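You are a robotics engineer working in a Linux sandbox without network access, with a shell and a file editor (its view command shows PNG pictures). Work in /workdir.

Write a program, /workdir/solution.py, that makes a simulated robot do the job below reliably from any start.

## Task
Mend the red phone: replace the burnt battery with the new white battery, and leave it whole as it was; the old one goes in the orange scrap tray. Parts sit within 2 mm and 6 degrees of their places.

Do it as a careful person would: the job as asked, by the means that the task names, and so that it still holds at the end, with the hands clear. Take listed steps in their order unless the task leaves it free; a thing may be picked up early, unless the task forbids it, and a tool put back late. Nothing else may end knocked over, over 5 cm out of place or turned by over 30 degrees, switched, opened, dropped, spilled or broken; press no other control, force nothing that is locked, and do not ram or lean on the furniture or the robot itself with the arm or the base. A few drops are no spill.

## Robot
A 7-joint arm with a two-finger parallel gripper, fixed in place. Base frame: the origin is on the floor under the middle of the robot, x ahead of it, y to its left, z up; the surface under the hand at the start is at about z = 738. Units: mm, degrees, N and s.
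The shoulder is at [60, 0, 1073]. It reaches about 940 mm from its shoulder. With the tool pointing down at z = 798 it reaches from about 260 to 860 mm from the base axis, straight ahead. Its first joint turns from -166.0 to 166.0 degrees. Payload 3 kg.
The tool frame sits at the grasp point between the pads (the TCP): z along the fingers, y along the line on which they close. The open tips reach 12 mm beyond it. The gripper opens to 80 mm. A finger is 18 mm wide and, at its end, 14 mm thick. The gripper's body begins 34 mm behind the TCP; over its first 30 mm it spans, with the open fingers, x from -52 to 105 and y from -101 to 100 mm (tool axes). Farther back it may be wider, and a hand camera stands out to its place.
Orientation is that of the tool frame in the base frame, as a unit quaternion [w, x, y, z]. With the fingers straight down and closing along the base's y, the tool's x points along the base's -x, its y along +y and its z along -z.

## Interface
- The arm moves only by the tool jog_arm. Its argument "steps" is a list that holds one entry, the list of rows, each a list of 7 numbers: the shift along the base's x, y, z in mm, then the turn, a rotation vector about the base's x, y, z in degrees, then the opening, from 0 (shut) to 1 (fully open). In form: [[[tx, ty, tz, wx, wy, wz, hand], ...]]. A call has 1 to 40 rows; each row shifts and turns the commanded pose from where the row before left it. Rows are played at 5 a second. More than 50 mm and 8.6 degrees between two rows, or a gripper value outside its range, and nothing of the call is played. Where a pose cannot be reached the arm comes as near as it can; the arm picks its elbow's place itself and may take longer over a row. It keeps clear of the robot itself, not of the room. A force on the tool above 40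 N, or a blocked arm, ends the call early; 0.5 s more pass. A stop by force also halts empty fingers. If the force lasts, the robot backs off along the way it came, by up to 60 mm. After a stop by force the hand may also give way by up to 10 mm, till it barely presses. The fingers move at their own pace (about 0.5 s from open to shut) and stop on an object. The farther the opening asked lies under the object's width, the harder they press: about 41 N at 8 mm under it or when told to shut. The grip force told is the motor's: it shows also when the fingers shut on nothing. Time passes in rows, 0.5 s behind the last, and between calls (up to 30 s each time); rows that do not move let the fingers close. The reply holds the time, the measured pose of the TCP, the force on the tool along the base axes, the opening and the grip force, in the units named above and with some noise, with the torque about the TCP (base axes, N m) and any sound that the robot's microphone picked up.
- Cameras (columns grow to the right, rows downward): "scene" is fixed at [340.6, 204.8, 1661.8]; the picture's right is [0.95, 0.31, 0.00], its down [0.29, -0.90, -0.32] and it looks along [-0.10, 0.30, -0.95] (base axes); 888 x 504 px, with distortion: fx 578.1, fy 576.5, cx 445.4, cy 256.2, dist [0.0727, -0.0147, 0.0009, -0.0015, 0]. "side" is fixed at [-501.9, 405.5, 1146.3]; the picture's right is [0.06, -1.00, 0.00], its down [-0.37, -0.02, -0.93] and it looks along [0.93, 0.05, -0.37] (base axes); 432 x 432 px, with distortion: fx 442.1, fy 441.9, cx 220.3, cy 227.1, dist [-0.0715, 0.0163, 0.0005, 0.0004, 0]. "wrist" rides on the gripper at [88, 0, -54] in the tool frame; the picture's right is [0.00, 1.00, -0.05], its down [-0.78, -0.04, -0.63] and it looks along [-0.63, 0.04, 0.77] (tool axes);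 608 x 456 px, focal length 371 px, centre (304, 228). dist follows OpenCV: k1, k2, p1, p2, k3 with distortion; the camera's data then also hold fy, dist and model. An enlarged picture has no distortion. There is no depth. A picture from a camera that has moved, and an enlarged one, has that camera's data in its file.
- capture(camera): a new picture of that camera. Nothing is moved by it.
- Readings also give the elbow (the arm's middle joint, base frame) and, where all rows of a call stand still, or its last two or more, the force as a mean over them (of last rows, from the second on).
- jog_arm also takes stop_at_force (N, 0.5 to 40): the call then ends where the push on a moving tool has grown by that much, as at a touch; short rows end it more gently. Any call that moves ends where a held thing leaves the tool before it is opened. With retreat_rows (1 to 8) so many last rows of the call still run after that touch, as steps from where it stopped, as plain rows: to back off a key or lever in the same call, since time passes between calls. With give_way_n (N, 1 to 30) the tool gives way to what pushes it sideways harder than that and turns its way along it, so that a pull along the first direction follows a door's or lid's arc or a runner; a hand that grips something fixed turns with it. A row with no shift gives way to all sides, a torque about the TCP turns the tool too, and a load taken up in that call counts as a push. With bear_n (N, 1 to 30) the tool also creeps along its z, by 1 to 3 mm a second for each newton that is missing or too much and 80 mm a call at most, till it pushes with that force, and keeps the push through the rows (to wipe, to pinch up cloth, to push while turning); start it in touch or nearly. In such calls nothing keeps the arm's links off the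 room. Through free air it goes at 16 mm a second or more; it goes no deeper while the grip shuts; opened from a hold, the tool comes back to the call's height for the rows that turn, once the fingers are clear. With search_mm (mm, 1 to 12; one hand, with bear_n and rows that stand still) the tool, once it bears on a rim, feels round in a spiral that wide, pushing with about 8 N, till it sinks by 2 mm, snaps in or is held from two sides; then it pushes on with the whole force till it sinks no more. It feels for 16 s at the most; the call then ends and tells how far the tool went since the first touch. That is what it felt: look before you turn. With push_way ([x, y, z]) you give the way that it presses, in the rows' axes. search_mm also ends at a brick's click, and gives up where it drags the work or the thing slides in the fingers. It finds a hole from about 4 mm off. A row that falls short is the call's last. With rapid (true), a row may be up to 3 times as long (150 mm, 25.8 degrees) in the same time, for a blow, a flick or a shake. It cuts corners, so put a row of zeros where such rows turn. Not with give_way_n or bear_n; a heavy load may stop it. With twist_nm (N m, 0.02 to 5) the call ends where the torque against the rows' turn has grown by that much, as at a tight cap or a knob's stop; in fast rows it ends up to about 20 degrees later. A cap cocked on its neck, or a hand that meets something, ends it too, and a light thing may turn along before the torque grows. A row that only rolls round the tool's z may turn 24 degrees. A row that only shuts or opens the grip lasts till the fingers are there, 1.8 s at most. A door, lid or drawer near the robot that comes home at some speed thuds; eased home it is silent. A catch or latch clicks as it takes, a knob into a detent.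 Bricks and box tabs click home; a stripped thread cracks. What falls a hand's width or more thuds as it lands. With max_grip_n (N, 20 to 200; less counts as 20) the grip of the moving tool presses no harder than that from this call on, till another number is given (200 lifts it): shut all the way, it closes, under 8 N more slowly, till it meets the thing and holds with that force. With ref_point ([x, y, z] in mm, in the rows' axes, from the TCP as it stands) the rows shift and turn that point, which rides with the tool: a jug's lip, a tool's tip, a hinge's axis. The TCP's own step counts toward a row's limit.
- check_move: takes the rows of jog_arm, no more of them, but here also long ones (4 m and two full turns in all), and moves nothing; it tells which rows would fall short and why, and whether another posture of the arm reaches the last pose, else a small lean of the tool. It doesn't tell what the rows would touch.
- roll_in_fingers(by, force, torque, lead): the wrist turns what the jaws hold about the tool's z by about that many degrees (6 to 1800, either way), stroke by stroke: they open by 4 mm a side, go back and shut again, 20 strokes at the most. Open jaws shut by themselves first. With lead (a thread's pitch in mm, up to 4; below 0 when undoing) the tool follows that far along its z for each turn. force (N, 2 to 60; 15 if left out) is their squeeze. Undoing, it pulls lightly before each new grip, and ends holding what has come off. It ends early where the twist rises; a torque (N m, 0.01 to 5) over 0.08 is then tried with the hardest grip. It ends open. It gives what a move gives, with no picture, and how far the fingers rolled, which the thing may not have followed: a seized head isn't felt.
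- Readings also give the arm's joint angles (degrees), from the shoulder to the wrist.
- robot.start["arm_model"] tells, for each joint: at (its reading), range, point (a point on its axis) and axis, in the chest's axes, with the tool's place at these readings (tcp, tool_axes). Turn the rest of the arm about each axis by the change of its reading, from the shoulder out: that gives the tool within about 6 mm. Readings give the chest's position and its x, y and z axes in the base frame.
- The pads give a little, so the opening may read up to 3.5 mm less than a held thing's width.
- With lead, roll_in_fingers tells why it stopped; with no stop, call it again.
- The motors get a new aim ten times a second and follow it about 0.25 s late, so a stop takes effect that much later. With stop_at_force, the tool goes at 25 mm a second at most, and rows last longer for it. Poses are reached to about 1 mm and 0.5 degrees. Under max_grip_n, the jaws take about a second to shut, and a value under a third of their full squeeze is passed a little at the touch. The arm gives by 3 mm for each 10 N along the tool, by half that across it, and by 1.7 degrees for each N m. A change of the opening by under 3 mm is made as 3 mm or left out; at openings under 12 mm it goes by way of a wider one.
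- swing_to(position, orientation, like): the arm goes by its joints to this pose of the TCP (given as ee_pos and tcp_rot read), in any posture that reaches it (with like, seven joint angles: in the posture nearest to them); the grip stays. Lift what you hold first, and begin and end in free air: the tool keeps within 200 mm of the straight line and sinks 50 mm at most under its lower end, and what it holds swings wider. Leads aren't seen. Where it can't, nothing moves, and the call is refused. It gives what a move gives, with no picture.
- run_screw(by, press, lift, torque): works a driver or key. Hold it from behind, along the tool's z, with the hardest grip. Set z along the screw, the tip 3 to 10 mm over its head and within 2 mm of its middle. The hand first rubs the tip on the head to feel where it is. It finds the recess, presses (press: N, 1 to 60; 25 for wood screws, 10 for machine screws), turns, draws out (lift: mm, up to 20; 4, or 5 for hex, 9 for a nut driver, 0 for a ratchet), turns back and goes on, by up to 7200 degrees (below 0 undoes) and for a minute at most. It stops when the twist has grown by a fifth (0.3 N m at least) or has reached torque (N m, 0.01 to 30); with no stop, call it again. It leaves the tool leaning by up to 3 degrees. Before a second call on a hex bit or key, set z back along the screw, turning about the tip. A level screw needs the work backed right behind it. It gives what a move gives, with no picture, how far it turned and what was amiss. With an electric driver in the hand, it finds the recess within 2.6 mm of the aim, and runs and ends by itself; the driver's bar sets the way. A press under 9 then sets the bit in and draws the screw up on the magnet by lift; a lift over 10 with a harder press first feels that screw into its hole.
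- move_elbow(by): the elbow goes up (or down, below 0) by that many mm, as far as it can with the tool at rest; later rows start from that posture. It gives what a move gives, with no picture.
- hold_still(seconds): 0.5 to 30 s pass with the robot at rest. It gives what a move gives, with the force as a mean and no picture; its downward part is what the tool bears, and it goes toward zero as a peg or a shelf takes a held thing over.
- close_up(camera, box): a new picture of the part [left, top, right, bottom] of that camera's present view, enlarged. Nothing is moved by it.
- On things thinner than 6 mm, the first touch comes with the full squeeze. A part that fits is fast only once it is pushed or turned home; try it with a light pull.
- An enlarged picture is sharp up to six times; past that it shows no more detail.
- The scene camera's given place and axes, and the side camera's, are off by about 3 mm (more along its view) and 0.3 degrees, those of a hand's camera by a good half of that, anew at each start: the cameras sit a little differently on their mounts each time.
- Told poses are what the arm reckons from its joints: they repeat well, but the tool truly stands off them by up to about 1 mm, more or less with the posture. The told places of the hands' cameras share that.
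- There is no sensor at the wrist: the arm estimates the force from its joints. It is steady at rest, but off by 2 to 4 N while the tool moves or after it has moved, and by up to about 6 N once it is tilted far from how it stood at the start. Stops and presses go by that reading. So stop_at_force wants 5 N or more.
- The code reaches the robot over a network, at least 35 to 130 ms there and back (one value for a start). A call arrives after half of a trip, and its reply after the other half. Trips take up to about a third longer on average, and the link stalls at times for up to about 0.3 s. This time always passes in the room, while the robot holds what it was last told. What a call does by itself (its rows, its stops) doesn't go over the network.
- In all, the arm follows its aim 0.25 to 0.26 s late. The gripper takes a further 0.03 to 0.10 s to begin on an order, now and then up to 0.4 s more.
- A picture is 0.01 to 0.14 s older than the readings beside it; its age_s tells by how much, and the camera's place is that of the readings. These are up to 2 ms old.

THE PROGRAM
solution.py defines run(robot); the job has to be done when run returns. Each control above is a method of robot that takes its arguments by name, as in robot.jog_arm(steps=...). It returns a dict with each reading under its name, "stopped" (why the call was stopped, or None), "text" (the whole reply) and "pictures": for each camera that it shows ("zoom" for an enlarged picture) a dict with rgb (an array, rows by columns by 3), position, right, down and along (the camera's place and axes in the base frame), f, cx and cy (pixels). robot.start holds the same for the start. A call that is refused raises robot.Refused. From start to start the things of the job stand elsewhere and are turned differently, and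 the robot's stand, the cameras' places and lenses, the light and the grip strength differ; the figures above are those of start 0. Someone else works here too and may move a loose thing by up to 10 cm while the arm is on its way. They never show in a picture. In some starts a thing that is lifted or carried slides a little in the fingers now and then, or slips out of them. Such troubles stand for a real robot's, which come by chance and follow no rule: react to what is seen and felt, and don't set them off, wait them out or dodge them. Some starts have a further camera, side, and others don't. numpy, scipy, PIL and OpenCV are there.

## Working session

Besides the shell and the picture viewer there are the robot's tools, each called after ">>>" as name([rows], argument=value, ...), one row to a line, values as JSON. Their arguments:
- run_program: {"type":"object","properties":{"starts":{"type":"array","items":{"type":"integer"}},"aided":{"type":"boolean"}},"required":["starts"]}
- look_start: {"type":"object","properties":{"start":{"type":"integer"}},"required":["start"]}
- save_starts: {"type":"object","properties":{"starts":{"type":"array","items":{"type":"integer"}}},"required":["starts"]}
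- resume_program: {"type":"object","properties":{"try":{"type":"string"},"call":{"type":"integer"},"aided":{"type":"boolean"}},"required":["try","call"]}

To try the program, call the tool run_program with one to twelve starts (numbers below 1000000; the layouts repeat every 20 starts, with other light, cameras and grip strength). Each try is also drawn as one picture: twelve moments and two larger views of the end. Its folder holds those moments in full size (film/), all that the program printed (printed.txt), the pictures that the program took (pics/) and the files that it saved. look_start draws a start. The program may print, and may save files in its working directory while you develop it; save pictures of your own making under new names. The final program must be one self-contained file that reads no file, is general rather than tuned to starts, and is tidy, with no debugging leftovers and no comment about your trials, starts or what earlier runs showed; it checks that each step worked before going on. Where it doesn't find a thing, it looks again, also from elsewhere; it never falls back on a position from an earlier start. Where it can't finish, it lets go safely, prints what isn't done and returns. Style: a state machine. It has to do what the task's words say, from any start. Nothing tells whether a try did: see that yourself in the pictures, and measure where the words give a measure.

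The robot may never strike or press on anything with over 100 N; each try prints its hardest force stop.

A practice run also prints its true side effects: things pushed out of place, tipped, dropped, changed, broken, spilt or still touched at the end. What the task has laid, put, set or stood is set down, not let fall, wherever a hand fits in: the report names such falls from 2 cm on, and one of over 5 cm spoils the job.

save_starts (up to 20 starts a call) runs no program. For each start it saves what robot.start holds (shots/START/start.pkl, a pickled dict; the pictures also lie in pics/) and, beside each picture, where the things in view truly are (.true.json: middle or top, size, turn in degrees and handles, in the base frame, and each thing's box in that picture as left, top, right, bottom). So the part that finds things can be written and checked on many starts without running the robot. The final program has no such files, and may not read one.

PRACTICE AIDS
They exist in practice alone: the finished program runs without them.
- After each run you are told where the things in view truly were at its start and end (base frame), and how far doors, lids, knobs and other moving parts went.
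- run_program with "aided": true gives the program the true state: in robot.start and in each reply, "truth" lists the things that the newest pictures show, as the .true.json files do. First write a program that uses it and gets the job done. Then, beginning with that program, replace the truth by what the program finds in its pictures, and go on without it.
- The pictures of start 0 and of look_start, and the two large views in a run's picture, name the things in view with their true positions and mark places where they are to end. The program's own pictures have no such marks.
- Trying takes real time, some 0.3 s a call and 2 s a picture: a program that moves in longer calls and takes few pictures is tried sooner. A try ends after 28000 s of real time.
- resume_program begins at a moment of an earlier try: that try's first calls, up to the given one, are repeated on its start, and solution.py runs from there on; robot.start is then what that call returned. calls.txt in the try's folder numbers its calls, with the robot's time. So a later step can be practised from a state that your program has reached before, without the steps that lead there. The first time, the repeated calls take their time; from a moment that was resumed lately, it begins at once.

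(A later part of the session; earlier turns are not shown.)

```bash
cd /workdir && cat src/g_job.py
```

```text
# --------------------------------------------------------------------- job

@dataclass
class Grip:
    """A way to take a part."""
    hand: np.ndarray    # with the tips level with the part's top
    turn: int           # of the hand on the part, 0 or 180 degrees
    opening: float
    slant: float        # how far the part's edges then lie over and under the tips
    depth: float        # how far the tips should get down beside the lower edge
    cost: float


@dataclass
class Attempts:
    """What has been tried in the present job."""
    sought_at: list = field(default_factory=list)       # frames at which the part was not
    gripped_at: list = field(default_factory=list)      # hand poses of missed grips
    dragged_from: np.ndarray = None
    failed: object = None                               # the state that failed last


class Repair:
    """The state machine: each state is a method that returns the next state.

    find_phone, measure_phone, then for each job: begin_job, [search], locate,
    [feel_seat or drag], grip, lift, and park, or scrap and check_tray, or insert,
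    press and inspect; then end_job.  After the last job comes finish.  A state that
    fails raises Trouble, which leads to recover or, after many setbacks, to give_up.
    """

    def __init__(self, robot):
        self.robot = robot
        self.arm = Arm(robot)
        self.eyes = Eyes(robot, self.arm)
        self.things = make_things()
        self.cover, self.inner, self.link, self.old, self.new, self.tray = self.things
        self.jobs = [(self.cover, self.park), (self.inner, self.park), (self.link, self.park),
                     (self.old, self.scrap), (self.new, self.insert), (self.link, self.insert),
                     (self.inner, self.insert), (self.cover, self.insert)]
        self.bench = None       # on the table under the phone, with y away from the robot
        self.floorplan = None
        self.relief = None
        self.chosen = None      # the grip for the present part
        self.held = None        # the part's frame as seen from the hand, while it is held
        self.attempts = Attempts()

    @property
    def part(self):
        """The part of the present job; the last check is about the burnt battery."""
        return self.jobs[0][0] if self.jobs else self.old

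    @property
    def placing(self):
        """The state that puts the present part where it is to go."""
        return self.jobs[0][1]

    @property
    def clear_height(self):
        """Above this, nothing on the table is in the way."""
        return self.bench[2, 3] + self.cover.scale * PHONE_TOP + 12

    def run(self):
        state = self.find_phone
        while state:
            try:
                state = state()
            except (Trouble, self.robot.Refused) as trouble:
                print(f"{self.part.name}, {state.__name__}: {trouble}")
                self.attempts.failed = state
                self.part.setbacks += 1
                state = self.recover if self.part.setbacks <= MOST_SETBACKS else self.give_up

    # States: finding the phone

    def find_phone(self):
        """Looks from afar, then makes sure from above with the hand camera."""
        cover, found = self.cover, []
        outline = Thing(cover.name, cover.size, cover.patches[:1])
        for camera in ("scene", "wrist"):
            found += outline.spot(self.eyes.look(camera), pose(UP * (TABLE_ABOUT + PHONE_TOP)),
                                  (950, 950), 4, 7, range(0, 180, 6))
        for guess in sorted(found, reverse=True)[:3]:
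            if guess.score < 0.6 or apart(guess.frame, self.arm.shoulder) > REACH:
                continue
            view = self.eyes.look_down_on(self.bench_under(guess.frame) @ pose(SURVEY_SPOTS[0]))
            rough = cover.spot(view, guess.frame, (40, 40), 1.5, 4, range(0, 360, 4))[0]
            match = cover.fit([view], rough.frame, (5, 5, 0, 0, 0, 5), (5, 3, 2), 0.05)
            if min(rough.score, match.score) > 0.7 and abs(match.scale - 1) < 0.12:
                cover.frame, cover.scale = match.frame, match.scale
                return self.measure_phone
        raise Trouble("the phone is not seen")

    def measure_phone(self):
        """Close views and a touch give the phone's pose, its scale and the camera's error."""
        cover, arm, views = self.cover, self.arm, []
        stands = [cover.frame @ pose(yaw=turn) @ pose((30, 0, 60) if turn % 180 else (0, 0, 45))
                  for turn in (0, 90, 180, 270)]
        across = min(stands[1::2], key=lambda stand: abs(arm.wrist_twist(stand)))
        for stand in sorted([stands[0], across, stands[2]], key=arm.wrist_twist, reverse=True):
            arm.move(arm.eased(stand))
            views.append(self.eyes.look())
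        match = cover.fit(views, cover.frame, (5, 5, 10, 0, 0, 3), (10, 6, 3, 1.5),
                          0.05, CAMERA_PLAY)
        cover.frame, cover.scale = match.frame, match.scale

        arm.move(pose(place(cover.frame) + 25 * UP, yaw_of(arm.aim)), opening=0)
        if arm.touch(cover.frame[2, 3] + 4, beyond=15) is None:
            raise Trouble("the phone is not felt")
        top = arm.height
        arm.rise(top + 8)
        arm.set_fingers(FULL_OPEN)
        views.append(self.eyes.look())
        match = cover.fit(views, at_height(cover.frame, top), (5, 5, 0, 0, 0, 3), (5, 3, 1.5, 1),
                          0.05, CAMERA_PLAY)
        if match.score < 0.7:
            raise Trouble("the views of the phone disagree")

        self.eyes.error = match.camera_error
        for part in (cover, self.inner, self.link, self.old):
            part.scale, part.seated, part.lost = match.scale, True, False
            part.frame = part.seat = match.frame @ pose(match.scale * np.array(part.in_phone))
        self.new.scale = match.scale
        self.bench = self.bench_under(match.frame)
        return self.begin_job

    # States: taking a part

    def begin_job(self):
        if not self.jobs:
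            return self.finish
        self.new.seat = self.old.seat
        if self.part.lost:
            return self.search
        if self.placing != self.insert:
            self.survey()
        return self.locate

    def search(self):
        self.find(self.part)
        return self.end_job if self.part is self.old and self.is_scrapped() else self.locate

    def locate(self):
        """Finds the part exactly by close views, and chooses how to take it."""
        part = self.part
        self.choose_grip()
        if part.seated:
            view = self.hover(part.frame, self.chosen.turn)
            if part is self.old:
                part.first_sight = (view, part.frame)
            if part is self.old or self.looks_seated(view):
                return self.feel_seat
            part.seated = False

        turn = self.chosen.turn + 90 * len(self.attempts.sought_at)
        first = self.hover(part.frame, turn)
        aside = np.copysign(35, between(self.arm.hand, self.arm.shoulder)[1, 3])
        second = self.hover(moved(part.frame, aside * self.arm.hand[:3, 1]), turn)
        match = part.sight([first, second])
        if match.score < 0.55:
            self.attempts.sought_at.append(part.frame)
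            part.lost = True
            raise Trouble("it is not where it was")
        part.frame = level(match.frame) if tilt_of(match.frame) < 2.5 else match.frame
        self.choose_grip()
        if self.placing == self.insert and self.attempts.failed != self.press and self.is_at_seat():
            return self.press
        return self.drag if self.wants_dragging() else self.grip

    def feel_seat(self):
        """Notes by a touch how high the seated part's top is."""
        part, arm, on_top = self.part, self.arm, self.chosen.hand
        arm.move(at_height(on_top, arm.aim[2, 3]), opening=0)
        higher = arm.touch(on_top[2, 3])
        if higher is None or abs(higher) > 3:
            raise Trouble("it is not felt where it was seen")
        part.frame = part.seat = moved(part.frame, higher * UP)
        self.chosen.hand = moved(on_top, higher * UP)
        arm.rise(arm.height + 4)
        return self.grip

    def drag(self):
        """Draws the part to where the fingers can get round it, with the tips on its top."""
        part, arm = self.part, self.arm
        part.setbacks += 1
        self.attempts.gripped_at, self.attempts.dragged_from = [], part.frame
        shift = self.relief.way_out(part)
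        hand = level(part.frame) @ pose(yaw=self.chosen.turn)
        jutting = max(FINGER[1] + 2 - part.measures[1] / 2, 0)
        hand = hand @ pose((0, np.copysign(jutting, shift @ hand[:3, 1]), 0))
        arm.move(at_height(hand, arm.aim[2, 3]), opening=0)
        if arm.touch(hand[2, 3] + 0.4 * tilt_of(part.frame), beyond=40) is None:
            raise Trouble("it is not felt where it was seen")
        arm.rub(shift)
        part.frame = at_height(moved(level(part.frame), shift), arm.height)
        arm.rise(self.clear_height + 10)
        return self.locate

    def grip(self):
        part, arm, chosen = self.part, self.arm, self.chosen
        least, wanted = part.grip_depth
        self.attempts.gripped_at.append(chosen.hand)
        self.attempts.dragged_from = None
        above = 4 + chosen.slant
        start = chosen.hand @ pose(UP * above)
        arm.opening = chosen.opening
        if not part.seated:
            arm.move(at_height(start, arm.aim[2, 3]))
            if arm.feel_toward(start, step=3.5, force=8):
                raise Trouble("the hand met something")
        arm.settle(start)
        arm.feel_toward(arm.aim @ pose(-UP * (above + wanted + chosen.slant)))
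        if -between(chosen.hand, arm.hand)[2, 3] < least:
            raise Trouble("a finger landed on something")
        arm.set_fingers(0, GRIP_N + 5 * min(part.setbacks, 3))
        if not -3 < arm.width - part.measures[1] < 1 + 0.3 * chosen.slant:
            raise Trouble(f"the fingers shut to {arm.width:.1f} mm")
        self.held = between(arm.hand, part.frame)
        return self.lift

    def lift(self):
        part, arm = self.part, self.arm
        part.seated = False
        if arm.feel_toward(at_height(arm.aim, arm.height + 16), step=1.2, force=MOST_PULL_N):
            self.let_go()
            raise Trouble("it does not come loose")
        self.check_hold()
        self.attempts = Attempts()
        arm.rise(self.carry_height(arm.aim))
        return self.placing

    # States: putting it somewhere

    def park(self):
        for _ in range(4):
            frame = self.floorplan.parking_place(self.part, self.arm, self.held)
            self.floorplan.block(frame)
            self.carry_over(frame)
            self.check_hold()
            height = self.lay(frame)
            if height is not None and height < 3.5:
                self.let_go()
                return self.end_job
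        raise Trouble("no place was level")

    def scrap(self):
        tray, arm = self.tray, self.arm
        for _ in range(3):
            if tray.lost:
                return self.set_aside("the tray is not in sight")
            diagonal = wrap(4 * (yaw_of(tray.frame) + 45 - yaw_of(arm.aim))) / 4
            middle = pose(place(tray.frame), yaw_of(arm.aim) + diagonal)
            self.carry_over(middle @ pose((-20, 0, 0), yaw_of(self.held)))
            view, _ = self.check_hold()
            view.hide(apply(arm.hand @ self.held, self.old.box(3)))
            self.spot_tray(view, middle, (70, 70))
            if not tray.lost and apart(tray.frame, middle) < 12:
                break
        floor = at_height(tray.frame, self.bench[2, 3] + TRAY_FLOOR + self.old.measures[2])
        height = self.lay(pose(place(floor), yaw_of(arm.aim @ self.held)))
        if height is None or height > 12:
            return self.set_aside("the tray's floor is not felt")
        self.let_go()
        return self.check_tray

    def check_tray(self):
        self.find(self.old)
        if not self.is_scrapped():
            raise Trouble("it is not seen in the tray")
        return self.end_job

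    def insert(self):
        """Lays the part in its seat, trying a little to each side if it rests on a rim."""
        part, arm = self.part, self.arm
        self.carry_over(part.seat)
        _, sits_well = self.check_hold()
        if not sits_well:
            return self.set_aside("it sits badly in the fingers")
        heights = {}
        for shift in SEAT_TRIES + (None,):
            x, y = shift or min(heights, key=lambda tried: heights[tried] + 0.5 * any(tried))
            if heights:
                arm.rise(arm.height + 7)
                arm.move(moved(arm.aim, -3 * UP))
            height = heights[shift] = self.lay(part.seat @ pose((x, y, 0)))
            if height is None:
                return self.set_aside("the seat is not felt")
            if height < (4.5 if part.snaps else 1.4):
                break
        self.let_go()
        return self.press

    def press(self):
        """Presses the part home with shut fingers, till its top is as low as it was."""
        part, arm = self.part, self.arm
        home = part.seat[2, 3]
        arm.sounds = ""
        arm.move(at_height(part.seat @ pose(yaw=self.chosen.turn), arm.aim[2, 3]), opening=0)
        at_rest = arm.force[2]
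        proud = arm.touch(home, beyond=4)
        if proud is None or proud > 4.5:
            raise Trouble("it is not felt in its seat")
        for _ in range(16):
            pushing = arm.force[2] - at_rest
            is_home = arm.height < home + 0.35 and pushing > 8 and not part.snaps
            if is_home or "snap" in arm.sounds or pushing > MOST_PUSH_N:
                break
            arm.lean(1.2)
        arm.move(at_height(arm.aim, arm.height - 1.5), step=2.0)
        proud = arm.height - home
        arm.rise(home + 8)
        if abs(proud) > 0.6:
            raise Trouble(f"it stands {proud:.1f} mm proud")
        return self.inspect

    def inspect(self):
        part = self.part
        if not self.looks_seated(self.hover(part.seat, self.chosen.turn)):
            raise Trouble("it does not look seated")
        part.frame, part.seated = part.seat, True
        return self.end_job

    def end_job(self):
        self.jobs.pop(0)
        self.attempts = Attempts()
        return self.begin_job

    # States: setbacks and endings

    def recover(self):
        """Frees the hand and begins the present job anew, looking before it acts."""
        self.free_hand()
        if self.bench is None:
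            bearing = LOOKOUTS[(self.cover.setbacks - 1) % len(LOOKOUTS)]
            self.arm.rise(self.arm.home[2, 3])
            self.arm.travel(self.arm.shoulder @ pose(yaw=bearing) @ pose((480, 0, 0)))
            return self.find_phone
        is_unseen = self.attempts.failed in (self.search, self.check_tray)
        if self.jobs and self.part is self.old and is_unseen:
            self.jobs.append(self.jobs.pop(0))      # the phone need not wait for it
        return self.begin_job

    def give_up(self):
        try:
            self.free_hand()
            self.arm.rise(self.arm.height + 80)
        except (Trouble, self.robot.Refused) as trouble:
            print(f"The hand could not be cleared: {trouble}")
        left = [f"{state.__name__} the {part.name}" for part, state in self.jobs]
        print("Not done:", ", ".join(left or ["see the burnt battery in the tray"]))

    def finish(self):
        """Takes the hand up and looks once more."""
        self.find(self.old)
        if not self.is_scrapped():
            self.jobs.append((self.old, self.scrap))
            raise Trouble("it is no longer in the tray")
        print("The battery is replaced and the phone is whole.")

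    # Helpers: looking

    def bench_under(self, cover):
        away = self.arm.bearing(cover) - 90 - yaw_of(cover)
        return cover @ pose(-UP * self.cover.scale * PHONE_TOP, 90 * round(away / 90))

    def wide_view(self, spot):
        self.arm.rise(self.clear_height + 20)
        view = self.eyes.look_down_on(self.bench @ pose(spot))
        if spot == SURVEY_SPOTS[0]:
            self.floorplan = self.floorplan or Floorplan(view, self.bench)
            self.floorplan.update(view)
        if spot == SURVEY_SPOTS[0] or self.tray.lost:
            self.spot_tray(view, self.bench, (380, 300))
        return view

    def survey(self):
        """Renews the floor plan and the tray's place."""
        for spot in SURVEY_SPOTS:
            self.wide_view(spot)
            if not (self.tray.lost and self.part is self.old):
                return
        raise Trouble("the tray is not seen anywhere")

    def spot_tray(self, view, around, half):
        tray = self.tray
        rim = at_height(around, self.bench[2, 3] + tray.size[2])
        rough = tray.spot(view, rim, half, 3, 9, range(0, 90, 6))[0]
        tray.lost = rough.score < 0.62
        if not tray.lost:
            match = tray.fit([view], rough.frame, (8, 8, 0, 0, 0, 5), (10, 6, 3), 0.05)
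            tray.frame, tray.scale = match.frame, float(np.clip(match.scale, 0.92, 1.08))

    def find(self, part):
        """Looks for the part in wide views, from one place after another."""
        def worth(match):
            if (between(self.bench, match.frame)[1, 3] > self.floorplan.back + 20
                    or apart(match.frame, self.arm.shoulder) > REACH + 50):
                return 0.0
            in_vain = sum(apart(match.frame, at) < 20 for at in self.attempts.sought_at)
            return match.score - 0.1 * in_vain

        part.lost = True
        plane = moved(self.bench, UP * (10 + part.measures[2]))
        best = []
        for spot in SURVEY_SPOTS:
            found = part.spot(self.wide_view(spot), plane, (380, 280), 2, 4, range(0, 360, 6))
            best = [max(best + found, key=worth)]
            if worth(best[0]) > 0.72 and not (part is self.old and self.tray.lost):
                break
        if worth(best[0]) < 0.5:
            raise Trouble("it is not seen anywhere")
        frame = best[0].frame
        if part.ends_alike and abs(yaw_of(between(part.frame, frame))) > 90:
            frame = frame @ pose(yaw=180)
        part.frame, part.lost = frame, False

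    def hover(self, frame, turn):
        """A close view of the frame, with the hand turned on it so far as the wrist allows."""
        above = at_height(level(frame), max(frame[2, 3] + 40, self.clear_height)) @ pose(yaw=turn)
        self.arm.rise(self.clear_height)
        self.arm.move(self.arm.eased(above), opening=FULL_OPEN)
        return self.eyes.look()

    def is_scrapped(self):
        if self.tray.lost:
            return False
        return np.abs(between(self.tray.frame, self.old.frame)[:2, 3]).max() < 42 * self.tray.scale

    def is_at_seat(self, frame=None):
        off = between(self.part.seat, self.part.frame if frame is None else frame)
        return np.hypot(*off[:2, 3]) < 1.5 and off[2, 3] < 2 and abs(yaw_of(off)) < 2.5

    def looks_seated(self, view):
        match = self.part.fit([view], self.part.seat, (2, 2, 0, 0, 0, 1), (2.5, 1.5, 1))
        return match.score > 0.5 and self.is_at_seat(match.frame)

    # Helpers: handling

    def map_relief(self):
        """Maps what stands around the present part."""
        phone, scale = at_height(self.cover.seat, self.bench[2, 3]), self.cover.scale
        blocks = [(moved(phone, UP * scale * height), scale * np.array(half))
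                  for half, height in HOLDER]
        blocks += [(thing.frame, thing.measures[:2] / 2)
                   for thing in self.things if thing is not self.part and not thing.lost]
        self.relief = Relief(self.floorplan, blocks)

    def rated_grip(self, along, turn, gap, lean):
        part, arm = self.part, self.arm
        _, width, thickness = part.measures
        deep_enough = min(part.grip_depth[1], 0.75 * thickness)
        on_part = pose((part.scale * along, 0, 0), turn)
        square = part.frame @ on_part
        hand = pose(place(square), *(angles(square) * (1, lean, lean)))
        hand = self.relief.kept_clear(hand, margin=8 + thickness)
        slant = abs(between(hand, square)[2, 1]) * width / 2
        tip = filling((-FINGER[0] / 2, width / 2 + 1, 0),
                      (FINGER[0] / 2, width / 2 + gap + FINGER[1], 0), 3)
        depth = self.relief.room_under(apply(hand, np.vstack([tip, -tip]))) - slant

        twist = max(abs(arm.wrist_twist(frame @ on_part)) for frame in (part.frame, part.seat))
        is_out_of_view = along * np.cos(np.radians(turn)) < 0
        cost = (twist + 5 * max(twist - 150, 0) + 160 * is_out_of_view
                + 2 * self.floorplan.overhang(hand) + 3 * tilt_of(between(hand, square))
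                + 3 * abs(abs(along) - part.grips[0]) + 20 * (GAP - gap)
                + 400 * max(1 - depth / deep_enough, 0)
                + 250 * sum(apart(hand, at) < 8 for at in self.attempts.gripped_at))
        return Grip(hand, turn, width + 2 * gap, slant, depth, cost)

    def choose_grip(self):
        part = self.part
        self.map_relief()
        places, gaps = (part.grips[:1], [GAP]) if part.seated else (part.grips, [GAP, 1.5])
        if part is self.link and self.is_at_seat():
            gaps = [0.8]        # the fingers then land on the socket's rim, and don't grip it
        self.chosen = min((self.rated_grip(*way) for way in product(places, (0, 180), gaps, (1, 0.5))),
                          key=lambda grip: grip.cost)

    def wants_dragging(self):
        part, attempts = self.part, self.attempts
        is_stuck = attempts.dragged_from is not None and apart(attempts.dragged_from, part.frame) < 4
        if is_stuck or part.setbacks >= MOST_SETBACKS:
            return False
        middle = np.abs(between(self.cover.seat, part.frame)[:2, 3])
        if (middle < self.cover.measures[:2] / 2).all():        # it lies on the phone
            return len(attempts.gripped_at) >= 3
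        return self.chosen.depth < part.grip_depth[0] or bool(attempts.gripped_at)

    def is_holding(self):
        return self.held is not None and self.arm.width > self.part.measures[1] - 4

    def check_hold(self):
        """Sees how the part sits in the fingers; gives the view and whether it sits well."""
        part, arm = self.part, self.arm
        view = self.eyes.look()
        if not self.is_holding():
            raise Trouble("it slipped out of the fingers")
        yaw, pitch, _ = angles(self.held)
        squared = pose(place(self.held) * (1, 0, 1), 180 * round(yaw / 180), pitch)
        guesses = [self.held] + [pose((x, 0, z), pitch=dip) @ squared for x, z, dip in SLIDES]
        matches = [part.fit([view], arm.hand @ guess, (2, 0.5, 2, 1, 1.5, 0.7), (2.5, 1.5, 1, 0.7))
                   for guess in guesses]
        match = max(matches, key=lambda each: each.score + 0.03 * (each is matches[0]))
        if match.score > 0.5:
            self.held = between(arm.hand, match.frame)
        slid = abs(abs(self.held[0, 3]) - part.scale * part.grips[0])
        return view, match.score > 0.4 and slid < 8 and tilt_of(self.held) < 7

    def lowest(self, hand):
        """The height of the held part's lowest corner, with the hand at that pose."""
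        return apply(hand @ self.held, self.part.box())[:, 2].min()

    def carry_height(self, hand):
        return self.clear_height + max(hand[2, 3] - self.lowest(hand), 0)

    def carry_over(self, frame):
        """Long parts go end first, so that they can't roll over an edge if they fall."""
        arm, (length, width, _) = self.arm, self.part.measures
        now, to_hand = arm.hand @ self.held, np.linalg.inv(self.held)

        def winding(stops):
            twists = [arm.wrist_twist(stop @ to_hand) for stop in (now, *stops)]
            return np.abs(np.diff(twists)).sum() + 10 * np.maximum(np.abs(twists) - 140, 0).sum()

        stops = [frame]
        if length > 2 * width and apart(now, frame) > 30:
            stops = min(([pose(place(end), heading(now, frame) + turn) for end in (now, frame)]
                         + stops for turn in (0, 180)), key=winding)
        for stop in stops:
            goal = self.relief.kept_clear(at_height(stop, frame[2, 3]) @ to_hand)
            arm.rise(max(self.carry_height(arm.aim), self.carry_height(goal)) - 2)
            arm.move(at_height(goal, self.carry_height(goal)))

    def lay(self, frame):
        """Lowers the held part till it rests; tells how far over the frame that is, or None."""
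        goal = self.relief.kept_clear(frame @ np.linalg.inv(self.held))
        dip = frame[2, 3] - self.part.measures[2] - self.lowest(goal)
        self.arm.settle(at_height(goal, self.arm.aim[2, 3]))
        height = self.arm.touch(goal[2, 3] + dip, beyond=7 + dip)
        if not self.is_holding():
            raise Trouble("it slipped out of the fingers")
        return height

    def let_go(self):
        part, arm = self.part, self.arm
        arm.rise(arm.height)
        part.frame, self.held = arm.hand @ self.held, None
        arm.withdraw(part.measures[1] + 2 * GAP, max(part.frame[2, 3], arm.height) + 7)

    def set_aside(self, reason):
        """Has the held part parked first, so that the hand can look around and take it anew."""
        if self.part.setbacks >= MOST_SETBACKS:
            raise Trouble(reason)
        print(f"{self.part.name}: {reason}")
        self.part.setbacks += 1
        self.jobs.insert(0, (self.part, self.park))
        return self.park

    def free_hand(self):
        """Sets down whatever is still held, and takes the hand up."""
        part, arm = self.part, self.arm
        if self.is_holding():
            arm.feel_toward(at_height(arm.aim, self.bench[2, 3] - 3), step=1.5)
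            self.let_go()
        elif self.held is not None:
            part.frame, part.lost, self.held = arm.hand @ self.held, True, None
        if arm.opening == 0 and arm.width > 2:
            arm.set_fingers(arm.width + 2 * GAP)
        arm.rise(arm.height + 20 if self.bench is None else max(arm.height + 10, self.clear_height))


def run(robot):
    Repair(robot).run()
```

```bash
cd /workdir && cat src/a_geom.py src/b_arm.py src/c_view.py src/d_fit.py
```

```text
"""Replaces the burnt battery of the red phone and closes the phone again.

The back cover, the inner cover and the ribbon link are taken off and parked on
free ground.  The burnt battery goes in the scrap tray, the white one in its
place, and the parked parts are pressed home again in the reverse order.

Poses are 4 x 4 matrices in the base frame, in mm.  A part's frame sits in the
middle of its top face, with z up and x along it, away from the phone's lens
end.  The hand's frame sits between the fingertips, with z up along the
fingers, y along their stroke and x away from the hand camera.
"""
from dataclasses import dataclass, field
from itertools import product

import cv2
import numpy as np
from scipy import ndimage
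from scipy.optimize import least_squares, minimize
from scipy.spatial.transform import Rotation

UP = np.array([0.0, 0.0, 1.0])

# The robot
TIP = 12.0                  # the fingertips' reach beyond the TCP
FULL_OPEN = 80.0
FINGER = (18.0, 14.0)       # a fingertip's width and thickness
HAND_BODY = ((-105, -101, 46), (52, 101, 46))       # corners of its underside
HAND_RADIUS = 110.0
REACH = 790.0               # from the shoulder, level, with the fingers straight down
WRIST_MIDDLE = -40.0        # about the middle of the last joint's range, degrees
MAST = (-163.0, 172.0)      # on the robot's stand
ROUND_THE_MAST = ((70, -40, 80, 80, 5, 130, 60),        # joint angles that lead the forearm
                  (75, -90, 45, 110, 5, 140, 40),       # from behind the mast to the front
                  (75, -90, -10, 140, 0, 140, 35),
                  (50, -30, 0, 135, 0, 75, 10))
CAMERA_PLAY = (1.5, 1.5, 3.5, 0.2, 0.2, 0.2)    # how far the hand camera's data may be off

# The bench
TABLE_ABOUT = 738.0         # only to begin the search; heights are then seen and felt
PHONE_TOP = 34.5            # over the table, in its holder
HOLDER = (((89, 47), 11), ((89, 17), 23), ((61, 28), 25))   # half sizes and heights of its steps
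MAT = 4.0
CLUTTER = 10.0              # the height taken for whatever else is not bare ground
TRAY_FLOOR = 4.0

# The way of working
GAP = 4.0                   # between a part and the fingers that go down beside it
GRIP_N = 30
DRAG_N = 8
MOST_PULL_N = 32
MOST_PUSH_N = 28
MOST_SETBACKS = 14          # with one part
LOOKOUTS = (70, 35, 0, -35, -70)    # bearings from which to look for the phone, degrees
SURVEY_SPOTS = ((-10, -25, 0), (-150, -25, 0), (130, -25, 0), (0, -130, 0))
SEAT_TRIES = ((0, 0), (1.2, 0), (-1.2, 0), (0, 1.2), (0, -1.2), (1, 1), (-1, -1), (1, -1), (-1, 1))
LEANS = ((0, 0), (12, 0), (-12, 0), (0, 16), (0, -16), (26, 0), (-26, 0), (0, 32), (0, -32))
SLIDES = ((0, 0, 0), (0, -2.5, 0), (0, -5, 0), (4, 0, 0), (-4, 0, 0),      # along, up, pitch
          (0, 0, 5), (0, 0, -5), (0, 0, -10))


class Trouble(Exception):
    """A step did not work; the state machine decides how to go on."""


# ---------------------------------------------------------------- geometry

def pose(xyz=(0, 0, 0), yaw=0.0, pitch=0.0, roll=0.0):
    result = np.eye(4)
    result[:3, :3] = Rotation.from_euler("ZYX", [yaw, pitch, roll], degrees=True).as_matrix()
    result[:3, 3] = xyz
    return result


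def angles(frame):
    """Yaw, pitch and roll in degrees."""
    return Rotation.from_matrix(frame[:3, :3]).as_euler("ZYX", degrees=True)


def place(frame):
    return frame[:3, 3].copy()


def yaw_of(frame):
    return float(np.degrees(np.arctan2(frame[1, 0], frame[0, 0])))


def tilt_of(frame):
    return float(np.degrees(np.arccos(np.clip(frame[2, 2], -1, 1))))


def wrap(degrees):
    return (degrees + 180.0) % 360.0 - 180.0


def moved(frame, shift):
    return pose(shift) @ frame


def level(frame):
    return pose(place(frame), yaw_of(frame))


def at_height(frame, z):
    return moved(frame, UP * (z - frame[2, 3]))


def nudged(frame, change):
    """The frame after a shift and a turn (a rotation vector) in its own axes."""
    step = np.eye(4)
    step[:3, :3] = cv2.Rodrigues(np.radians(np.asarray(change[3:6], float)))[0]
    step[:3, 3] = change[:3]
    return frame @ step


def apply(frame, points):
    return np.asarray(points, float) @ frame[:3, :3].T + frame[:3, 3]


def between(first, second):
    """The second frame as seen from the first."""
    return np.linalg.inv(first) @ second


def apart(first, second):
    """The distance between two frames, seen from above."""
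    return float(np.linalg.norm(first[:2, 3] - second[:2, 3]))


def heading(first, second):
    """The yaw of the way from one frame to another."""
    x, y, _ = place(second) - place(first)
    return float(np.degrees(np.arctan2(y, x)))


def grid(half, step):
    """Points that cover a rectangle of a frame's x-y plane, as rows of y."""
    x, y = np.meshgrid(*(np.arange(-int(h / step), int(h / step) + 1) * step for h in half))
    return np.dstack([x, y, np.zeros_like(x)])


def corners(low, high):
    return np.array(list(product(*zip(low, high))))


def filling(low, high, step):
    """Points all through a box, its corners among them."""
    return np.array(list(product(*(np.linspace(a, b, int(np.ceil((b - a) / step)) + 1)
                                   for a, b in zip(low, high)))))


TOOL_TO_HAND = pose((0, 0, TIP), pitch=180)
HAND_TO_TOOL = np.linalg.inv(TOOL_TO_HAND)


# --------------------------------------------------------------------- arm

class Arm:
    """Moves the hand and keeps track of its aim, its readings and sounds."""

    def __init__(self, robot):
        self.robot = robot
        self.reading = robot.start
        self.aim = self.home = self.hand
        self.opening = FULL_OPEN
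        self.sounds = ""
        self.model = robot.start["arm_model"]
        self.chest = pose(robot.start["chest position"])
        self.chest[:3, :3] = np.transpose(robot.start["chest axes"])
        self.shoulder = self.chest @ pose(self.model["point"][0])

    @property
    def hand(self):
        tool = pose(self.reading["ee_pos"])
        tool[:3, :3] = Rotation.from_quat(np.roll(self.reading["tcp_rot"], -1)).as_matrix()
        return tool @ TOOL_TO_HAND

    @property
    def height(self):
        return self.hand[2, 3]

    @property
    def width(self):
        return self.reading["gripper_width"]

    @property
    def force(self):
        return np.array(self.reading["force"])

    def note(self, reply):
        self.sounds += " " + str(reply.get("heard") or "")
        if "joint angles" in reply:
            self.reading = reply
        return reply

    def bearing(self, frame):
        return heading(self.shoulder, frame)

    def wrist_twist(self, frame):
        """About how far the last joint stands from the middle of its range."""
        return wrap(self.bearing(frame) - yaw_of(frame) - WRIST_MIDDLE)

    def eased(self, frame):
        """The hand's pose, turned back so far that the wrist is well within its range."""
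        twist = self.wrist_twist(frame)
        return frame @ pose(yaw=twist - np.clip(twist, -130, 130))

    def _hand_at(self, joints):
        """The hand's pose at these joint angles."""
        hand, model = self.home, self.model
        for point, axis, first, now in reversed(
                list(zip(model["point"], model["axis"], model["at"], joints))):
            pivot = self.chest @ pose(point)
            hand = nudged(pivot, (0, 0, 0, *np.multiply(axis, now - first))) @ between(pivot, hand)
        return hand

    def _is_behind_mast(self):
        """The forearm's slim part runs about 95 mm to the left of its middle line."""
        elbow = pose(self.reading["elbow"])
        forearm = elbow @ pose(yaw=heading(elbow, self.hand))
        ahead, left, _ = place(between(forearm, pose((*MAST, 0))))
        return ahead > 0 and left < 95

    def _angles(self, frame):
        """The frame's angles, with the yaw wound as the wrist can reach it."""
        result = angles(frame)
        result[0] = self.bearing(frame) - WRIST_MIDDLE - self.wrist_twist(frame)
        return result

    def _line(self, start, goal, step):
        """Hand poses from start to goal, at most step mm apart."""
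        begin, end = self._angles(start), self._angles(goal)
        shift = place(goal) - place(start)
        count = int(max(np.linalg.norm(shift) / step, np.abs(end - begin).sum() / 8.0)) + 1
        return [pose(place(start) + shift * share, *(begin + (end - begin) * share))
                for share in np.arange(1, count + 1) / count]

    def _rows(self, path):
        """The rows that lead along a list of hand poses, and the aim that they end at."""
        tool, rows = self.aim @ HAND_TO_TOOL, []
        for frame in path:
            goal = frame @ HAND_TO_TOOL
            shift = np.round(place(goal) - place(tool), 1)
            turn = Rotation.from_matrix(goal[:3, :3] @ tool[:3, :3].T)
            turn = np.round(turn.as_rotvec(degrees=True), 1)
            tool[:3, :3] = Rotation.from_rotvec(turn, degrees=True).as_matrix() @ tool[:3, :3]
            tool[:3, 3] += shift
            rows.append([*shift.tolist(), *turn.tolist(), float(self.opening / FULL_OPEN)])
        return rows, tool @ TOOL_TO_HAND

    def _follow(self, path, **options):
        """Plays a list of hand poses; tells whether a touch ended it."""
        for first in range(0, len(path), 40):
            rows, end = self._rows(path[first:first + 40])
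            reply = self.note(self.robot.jog_arm(steps=[rows], **options))
            stopped = reply["stopped"] or ""
            if "row's line" in stopped:
                way, gone = place(end) - place(self.aim), place(self.hand) - place(self.aim)
                self.aim = moved(self.aim, way * (gone @ way) / max(way @ way, 1e-6))
                return True
            if stopped:
                self.aim = self.hand
                if "stop_at_force" in options and "force" in stopped:
                    return True
                raise Trouble(stopped.split(";")[0])
            if "out of reach" in reply["text"]:
                self.aim = self.hand
                self.note(self.robot.move_elbow(by=200))
                raise Trouble("a pose was out of reach")
            self.aim = end
        return False

    def _take_up_drift(self):
        """In free air: after a touch the robot may have shifted its aim by giving way."""
        error = place(self.hand) - place(self.aim)
        self.aim = moved(self.aim, error - np.clip(error, -0.8, 0.8))

    def _swing(self, goal, joints):
        """Goes to the goal in a posture like these joint angles, if the robot finds a way."""
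        tool = goal @ HAND_TO_TOOL
        turn = np.roll(Rotation.from_matrix(tool[:3, :3]).as_quat(), 1)
        try:
            self.note(self.robot.swing_to(position=place(tool).tolist(),
                                          orientation=turn.tolist(), like=list(joints)))
        except self.robot.Refused:
            return
        self.aim = self.hand
        if self.reading["stopped"]:
            raise Trouble(self.reading["stopped"])

    def move(self, goal, step=30.0, opening=None):
        """Goes to the goal in a straight line and comes to rest."""
        if opening is not None:
            self.opening = opening
        self._follow(self._line(self.aim, goal, step) + [goal] * 2)

    def travel(self, goal):
        """Goes to a pose high over the table; by the joints if the elbow has strayed."""
        has_strayed = abs(self.reading["joint angles"][2]) > 35
        if self._is_behind_mast():
            for joints in ROUND_THE_MAST:
                self._swing(self._hand_at(joints), joints)
        if has_strayed:
            self.rise(goal[2, 3] - 120)
            last_joint = self.wrist_twist(goal) + WRIST_MIDDLE
            self._swing(goal, (self.bearing(goal), 0, 0, 120, 0, 55, last_joint))
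        self.move(goal, step=40.0)

    def settle(self, goal):
        """Goes to the goal and corrects the aim till the measured pose agrees from above."""
        self.move(goal)
        for _ in range(4):
            shift = (place(goal) - place(self.hand)) * (1, 1, 0)
            turn = wrap(yaw_of(goal) - yaw_of(self.hand))
            if np.linalg.norm(shift) <= 0.5 and abs(turn) <= 0.4:
                break
            turn *= abs(turn) > 0.3
            self.move(moved(self.aim, np.clip(0.7 * shift, -1.5, 1.5)) @ pose(yaw=0.7 * turn))

    def feel_toward(self, goal, step=0.7, force=5.0):
        """Goes slowly to the goal; tells whether something held the hand back."""
        return self._follow(self._line(self.aim, goal, step), stop_at_force=force)

    def touch(self, expected, beyond=7.0):
        """Goes down till the hand rests; tells how far over the expected height, or None."""
        for _ in range(4):
            near = at_height(self.aim, min(expected + 4, self.aim[2, 3]))
            path = (self._line(self.aim, near, 3.5)
                    + self._line(near, at_height(near, expected - beyond), 0.7))
            if not self._follow(path, stop_at_force=5.0):
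                return None
            first = self.height
            self.move(at_height(self.aim, first - 1.6))
            if first - self.height < 0.8:
                break
        return self.height - expected

    def lean(self, depth):
        """Aims that much deeper, giving way to what pushes the hand sideways."""
        self.move(moved(self.aim, np.append(np.clip(0.1 * self.force[:2], -0.5, 0.5), -depth)))

    def rub(self, shift):
        """Shifts the fingertips while they bear lightly on what is under them."""
        path = self._line(self.aim, moved(self.aim, shift), 2.0)
        self._follow([self.aim] * 3 + path + path[-1:] * 2, bear_n=DRAG_N)
        self.aim = at_height(self.aim, self.height)

    def rise(self, z):
        into_free_air = z > self.height + 3
        if self.aim[2, 3] < z:
            self.move(at_height(self.aim, z), step=12.0)
        if into_free_air:
            self._take_up_drift()

    def withdraw(self, opening, z):
        """Opens the fingers and draws them up to z, wider if they catch on something."""
        for wider in (0, 4, 8):
            self.set_fingers(opening + wider)
            still_gripping = self.reading["grip_force"] > 5 and self.width > self.opening
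            if not (still_gripping or self.feel_toward(at_height(self.aim, z), 3.0, 10.0 + wider)):
                self._take_up_drift()
                return
        raise Trouble("the fingers do not come free")

    def set_fingers(self, opening, squeeze=GRIP_N):
        self.opening = min(opening, FULL_OPEN)
        self._follow([self.aim] * 2, max_grip_n=squeeze)


# ------------------------------------------------------------------ seeing

RED = np.array([1.0, -1.0, 0.0])        # weights on the logarithms of red, green and blue
WARM = np.array([1.0, 0.0, -1.0])
GREEN = np.array([-0.7, 1.0, -0.3])
BLUE = np.array([0.0, 0.0, 1.0])
LIGHT = np.array([0.34, 0.33, 0.33])
UNSEEN = 0.4                            # what a hidden border counts; a clear one counts 1


class View:
    """A picture with its camera; tells the colour seen at places in the room."""

    def __init__(self, picture):
        self.colour = np.log(picture["rgb"].astype(np.float32) + 12)
        self.clear = np.ones(self.colour.shape[:2], np.uint8)
        self.camera = pose(picture["position"])
        self.camera[:3, :3] = np.transpose([picture[axis] for axis in ("right", "down", "along")])
        self.focal = np.array([picture["f"], picture.get("fy", picture["f"])])
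        self.middle = np.array([picture["cx"], picture["cy"]]) - 0.5
        self.distortion = picture.get("dist", np.zeros(5))

    def project(self, points, camera=None):
        local = apply(np.linalg.inv(self.camera if camera is None else camera), points)
        flat = np.clip(local[..., :2] / np.maximum(local[..., 2:], 1), -1.2, 1.2)
        x, y = np.moveaxis(flat, -1, 0)
        k1, k2, p1, p2, k3 = self.distortion
        r2 = x * x + y * y
        gain = 1 + r2 * (k1 + r2 * (k2 + r2 * k3))
        bent = np.stack([x * gain + 2 * p1 * x * y + p2 * (r2 + 2 * x * x),
                         y * gain + 2 * p2 * x * y + p1 * (r2 + 2 * y * y)], -1)
        return bent * self.focal + self.middle

    def read(self, pixels):
        """The colours at a table of pixels, and which of them are in view."""
        pixels = pixels.astype(np.float32)
        return (cv2.remap(self.colour, pixels, None, cv2.INTER_LINEAR, None, cv2.BORDER_REPLICATE),
                cv2.remap(self.clear, pixels, None, cv2.INTER_NEAREST) > 0)

    def plan(self, frame, half, step):
        """The frame's x-y plane as if seen from straight above."""
        return self.read(self.project(apply(frame, grid(half, step))))

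    def slopes(self, frame, half, step):
        """Like plan, but how the red changes along x and y, which shadows hardly affect."""
        colour, seen = self.plan(frame, half, step)
        return np.dstack(np.gradient(cv2.GaussianBlur(colour[..., 0], None, 1.0))), seen

    def hide(self, points):
        """Leaves out the part of the picture that these points enclose."""
        hull = cv2.convexHull(np.round(self.project(points)).astype(np.int32))
        cv2.fillConvexPoly(self.clear, hull, 0)

    def hide_fingers(self, hand, width):
        tip = corners((-11, width / 2 - 1.5, -1.5), (11, width / 2 + 16, 22))
        shank = corners((-12, width / 2 + 2, 20), (12, width / 2 + 20, 20))
        root = corners((-14, width / 2, 48), (14, width / 2 + 30, 48))
        for side, points in product((-1, 1), (tip, np.vstack([shank, root]))):
            self.hide(apply(hand, points * (1, side, 1)))


@dataclass
class Patch:
    """A rounded rectangle or a disc on a thing's top that stands out by its colour."""
    cue: np.ndarray             # weighted so that a clear contrast comes to 1
    half: tuple
    corner: float
    middle: tuple = (0.0, 0.0)
    wall: float = 0.0           # the depth of side walls of the same colour
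    bold: bool = True           # whether it helps in a rough search

    def outline(self, per_side):
        """Points on the border and their outward normals, side after side."""
        along = np.tile(np.linspace(-1, 1, 2 * per_side + 1)[1::2], 4)
        turn = np.radians(np.repeat([0, 90, 180, 270], per_side))
        if self.corner >= max(self.half):
            turn += along * np.pi / 4
        normals = np.column_stack([np.cos(turn), np.sin(turn), 0 * turn])
        half = np.append(self.half, 0)
        sideways = np.cross(UP, normals) * along[:, None] * (half - self.corner)
        return np.append(self.middle, 0) + normals * half + sideways, normals

    def seen_outline(self, per_side, frame, scale, eye):
        """The outline as an eye sees it: at the foot of the walls that face the eye."""
        points, normals = self.outline(per_side)
        facing = ((apply(np.linalg.inv(frame), eye) - scale * points) * normals).sum(1) > 0
        return points - np.outer(facing * self.wall, UP), normals

    def trace(self, view, camera, frame, scale, reach):
        """Finds the border within reach of where it should be.

        Gives the points that were found, their pixels, their normals in the
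        picture, and how many points were in view.
        """
        points, normals = self.seen_outline(12, frame, scale, place(camera))
        middle, beside, outside = (view.project(apply(frame, scale * points + shift), camera)
                                   for shift in (0, np.cross(UP, normals), normals))
        along = (beside - middle) / (np.linalg.norm(beside - middle, axis=1)[:, None] + 1e-9)
        across = along[:, ::-1] * (-1, 1)
        window = np.clip(reach * ((outside - middle) * across).sum(1), 2, 60)[:, None]
        offsets = np.arange(-window.max() - 4, window.max() + 4, 0.25)
        lines = middle[:, None] + offsets[:, None] * across[:, None]
        colours, seen = zip(*(view.read(lines + shift * along[:, None]) for shift in range(-3, 4)))
        colours, seen = np.mean(colours, 0), np.all(seen, 0)

        # The strongest drop of the cue picks the edge; the colour's slope pins it down.
        drop = -18 * ndimage.gaussian_filter1d(colours @ self.cue, 5, order=1, mode="nearest")
        rating = drop * seen * (1 - 0.5 * (offsets / window) ** 2) * (np.abs(offsets) <= window)
        best, each = rating.argmax(1), np.arange(len(points))
        slope = ndimage.gaussian_filter1d(np.exp(colours), 2, axis=1, order=1, mode="nearest")
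        weight = np.maximum((slope * slope[each, best][:, None]).sum(2), 0) ** 2
        weight *= np.abs(offsets - offsets[best, None]) < 2.6
        pixels = middle + across * ((weight * offsets).sum(1) / (weight.sum(1) + 1e-9))[:, None]
        in_view = (seen | (np.abs(offsets) > 3)).all(1)
        good = in_view & (rating[each, best] > 0.3)
        return points[good], pixels[good], across[good], int(in_view.sum())


@dataclass
class Match:
    """Where a thing seems to be, and how well the pictures agree, from 0 to 1."""
    score: float
    frame: np.ndarray = None
    scale: float = 1.0
    camera_error: np.ndarray = None

    def __lt__(self, other):
        return self.score < other.score
```

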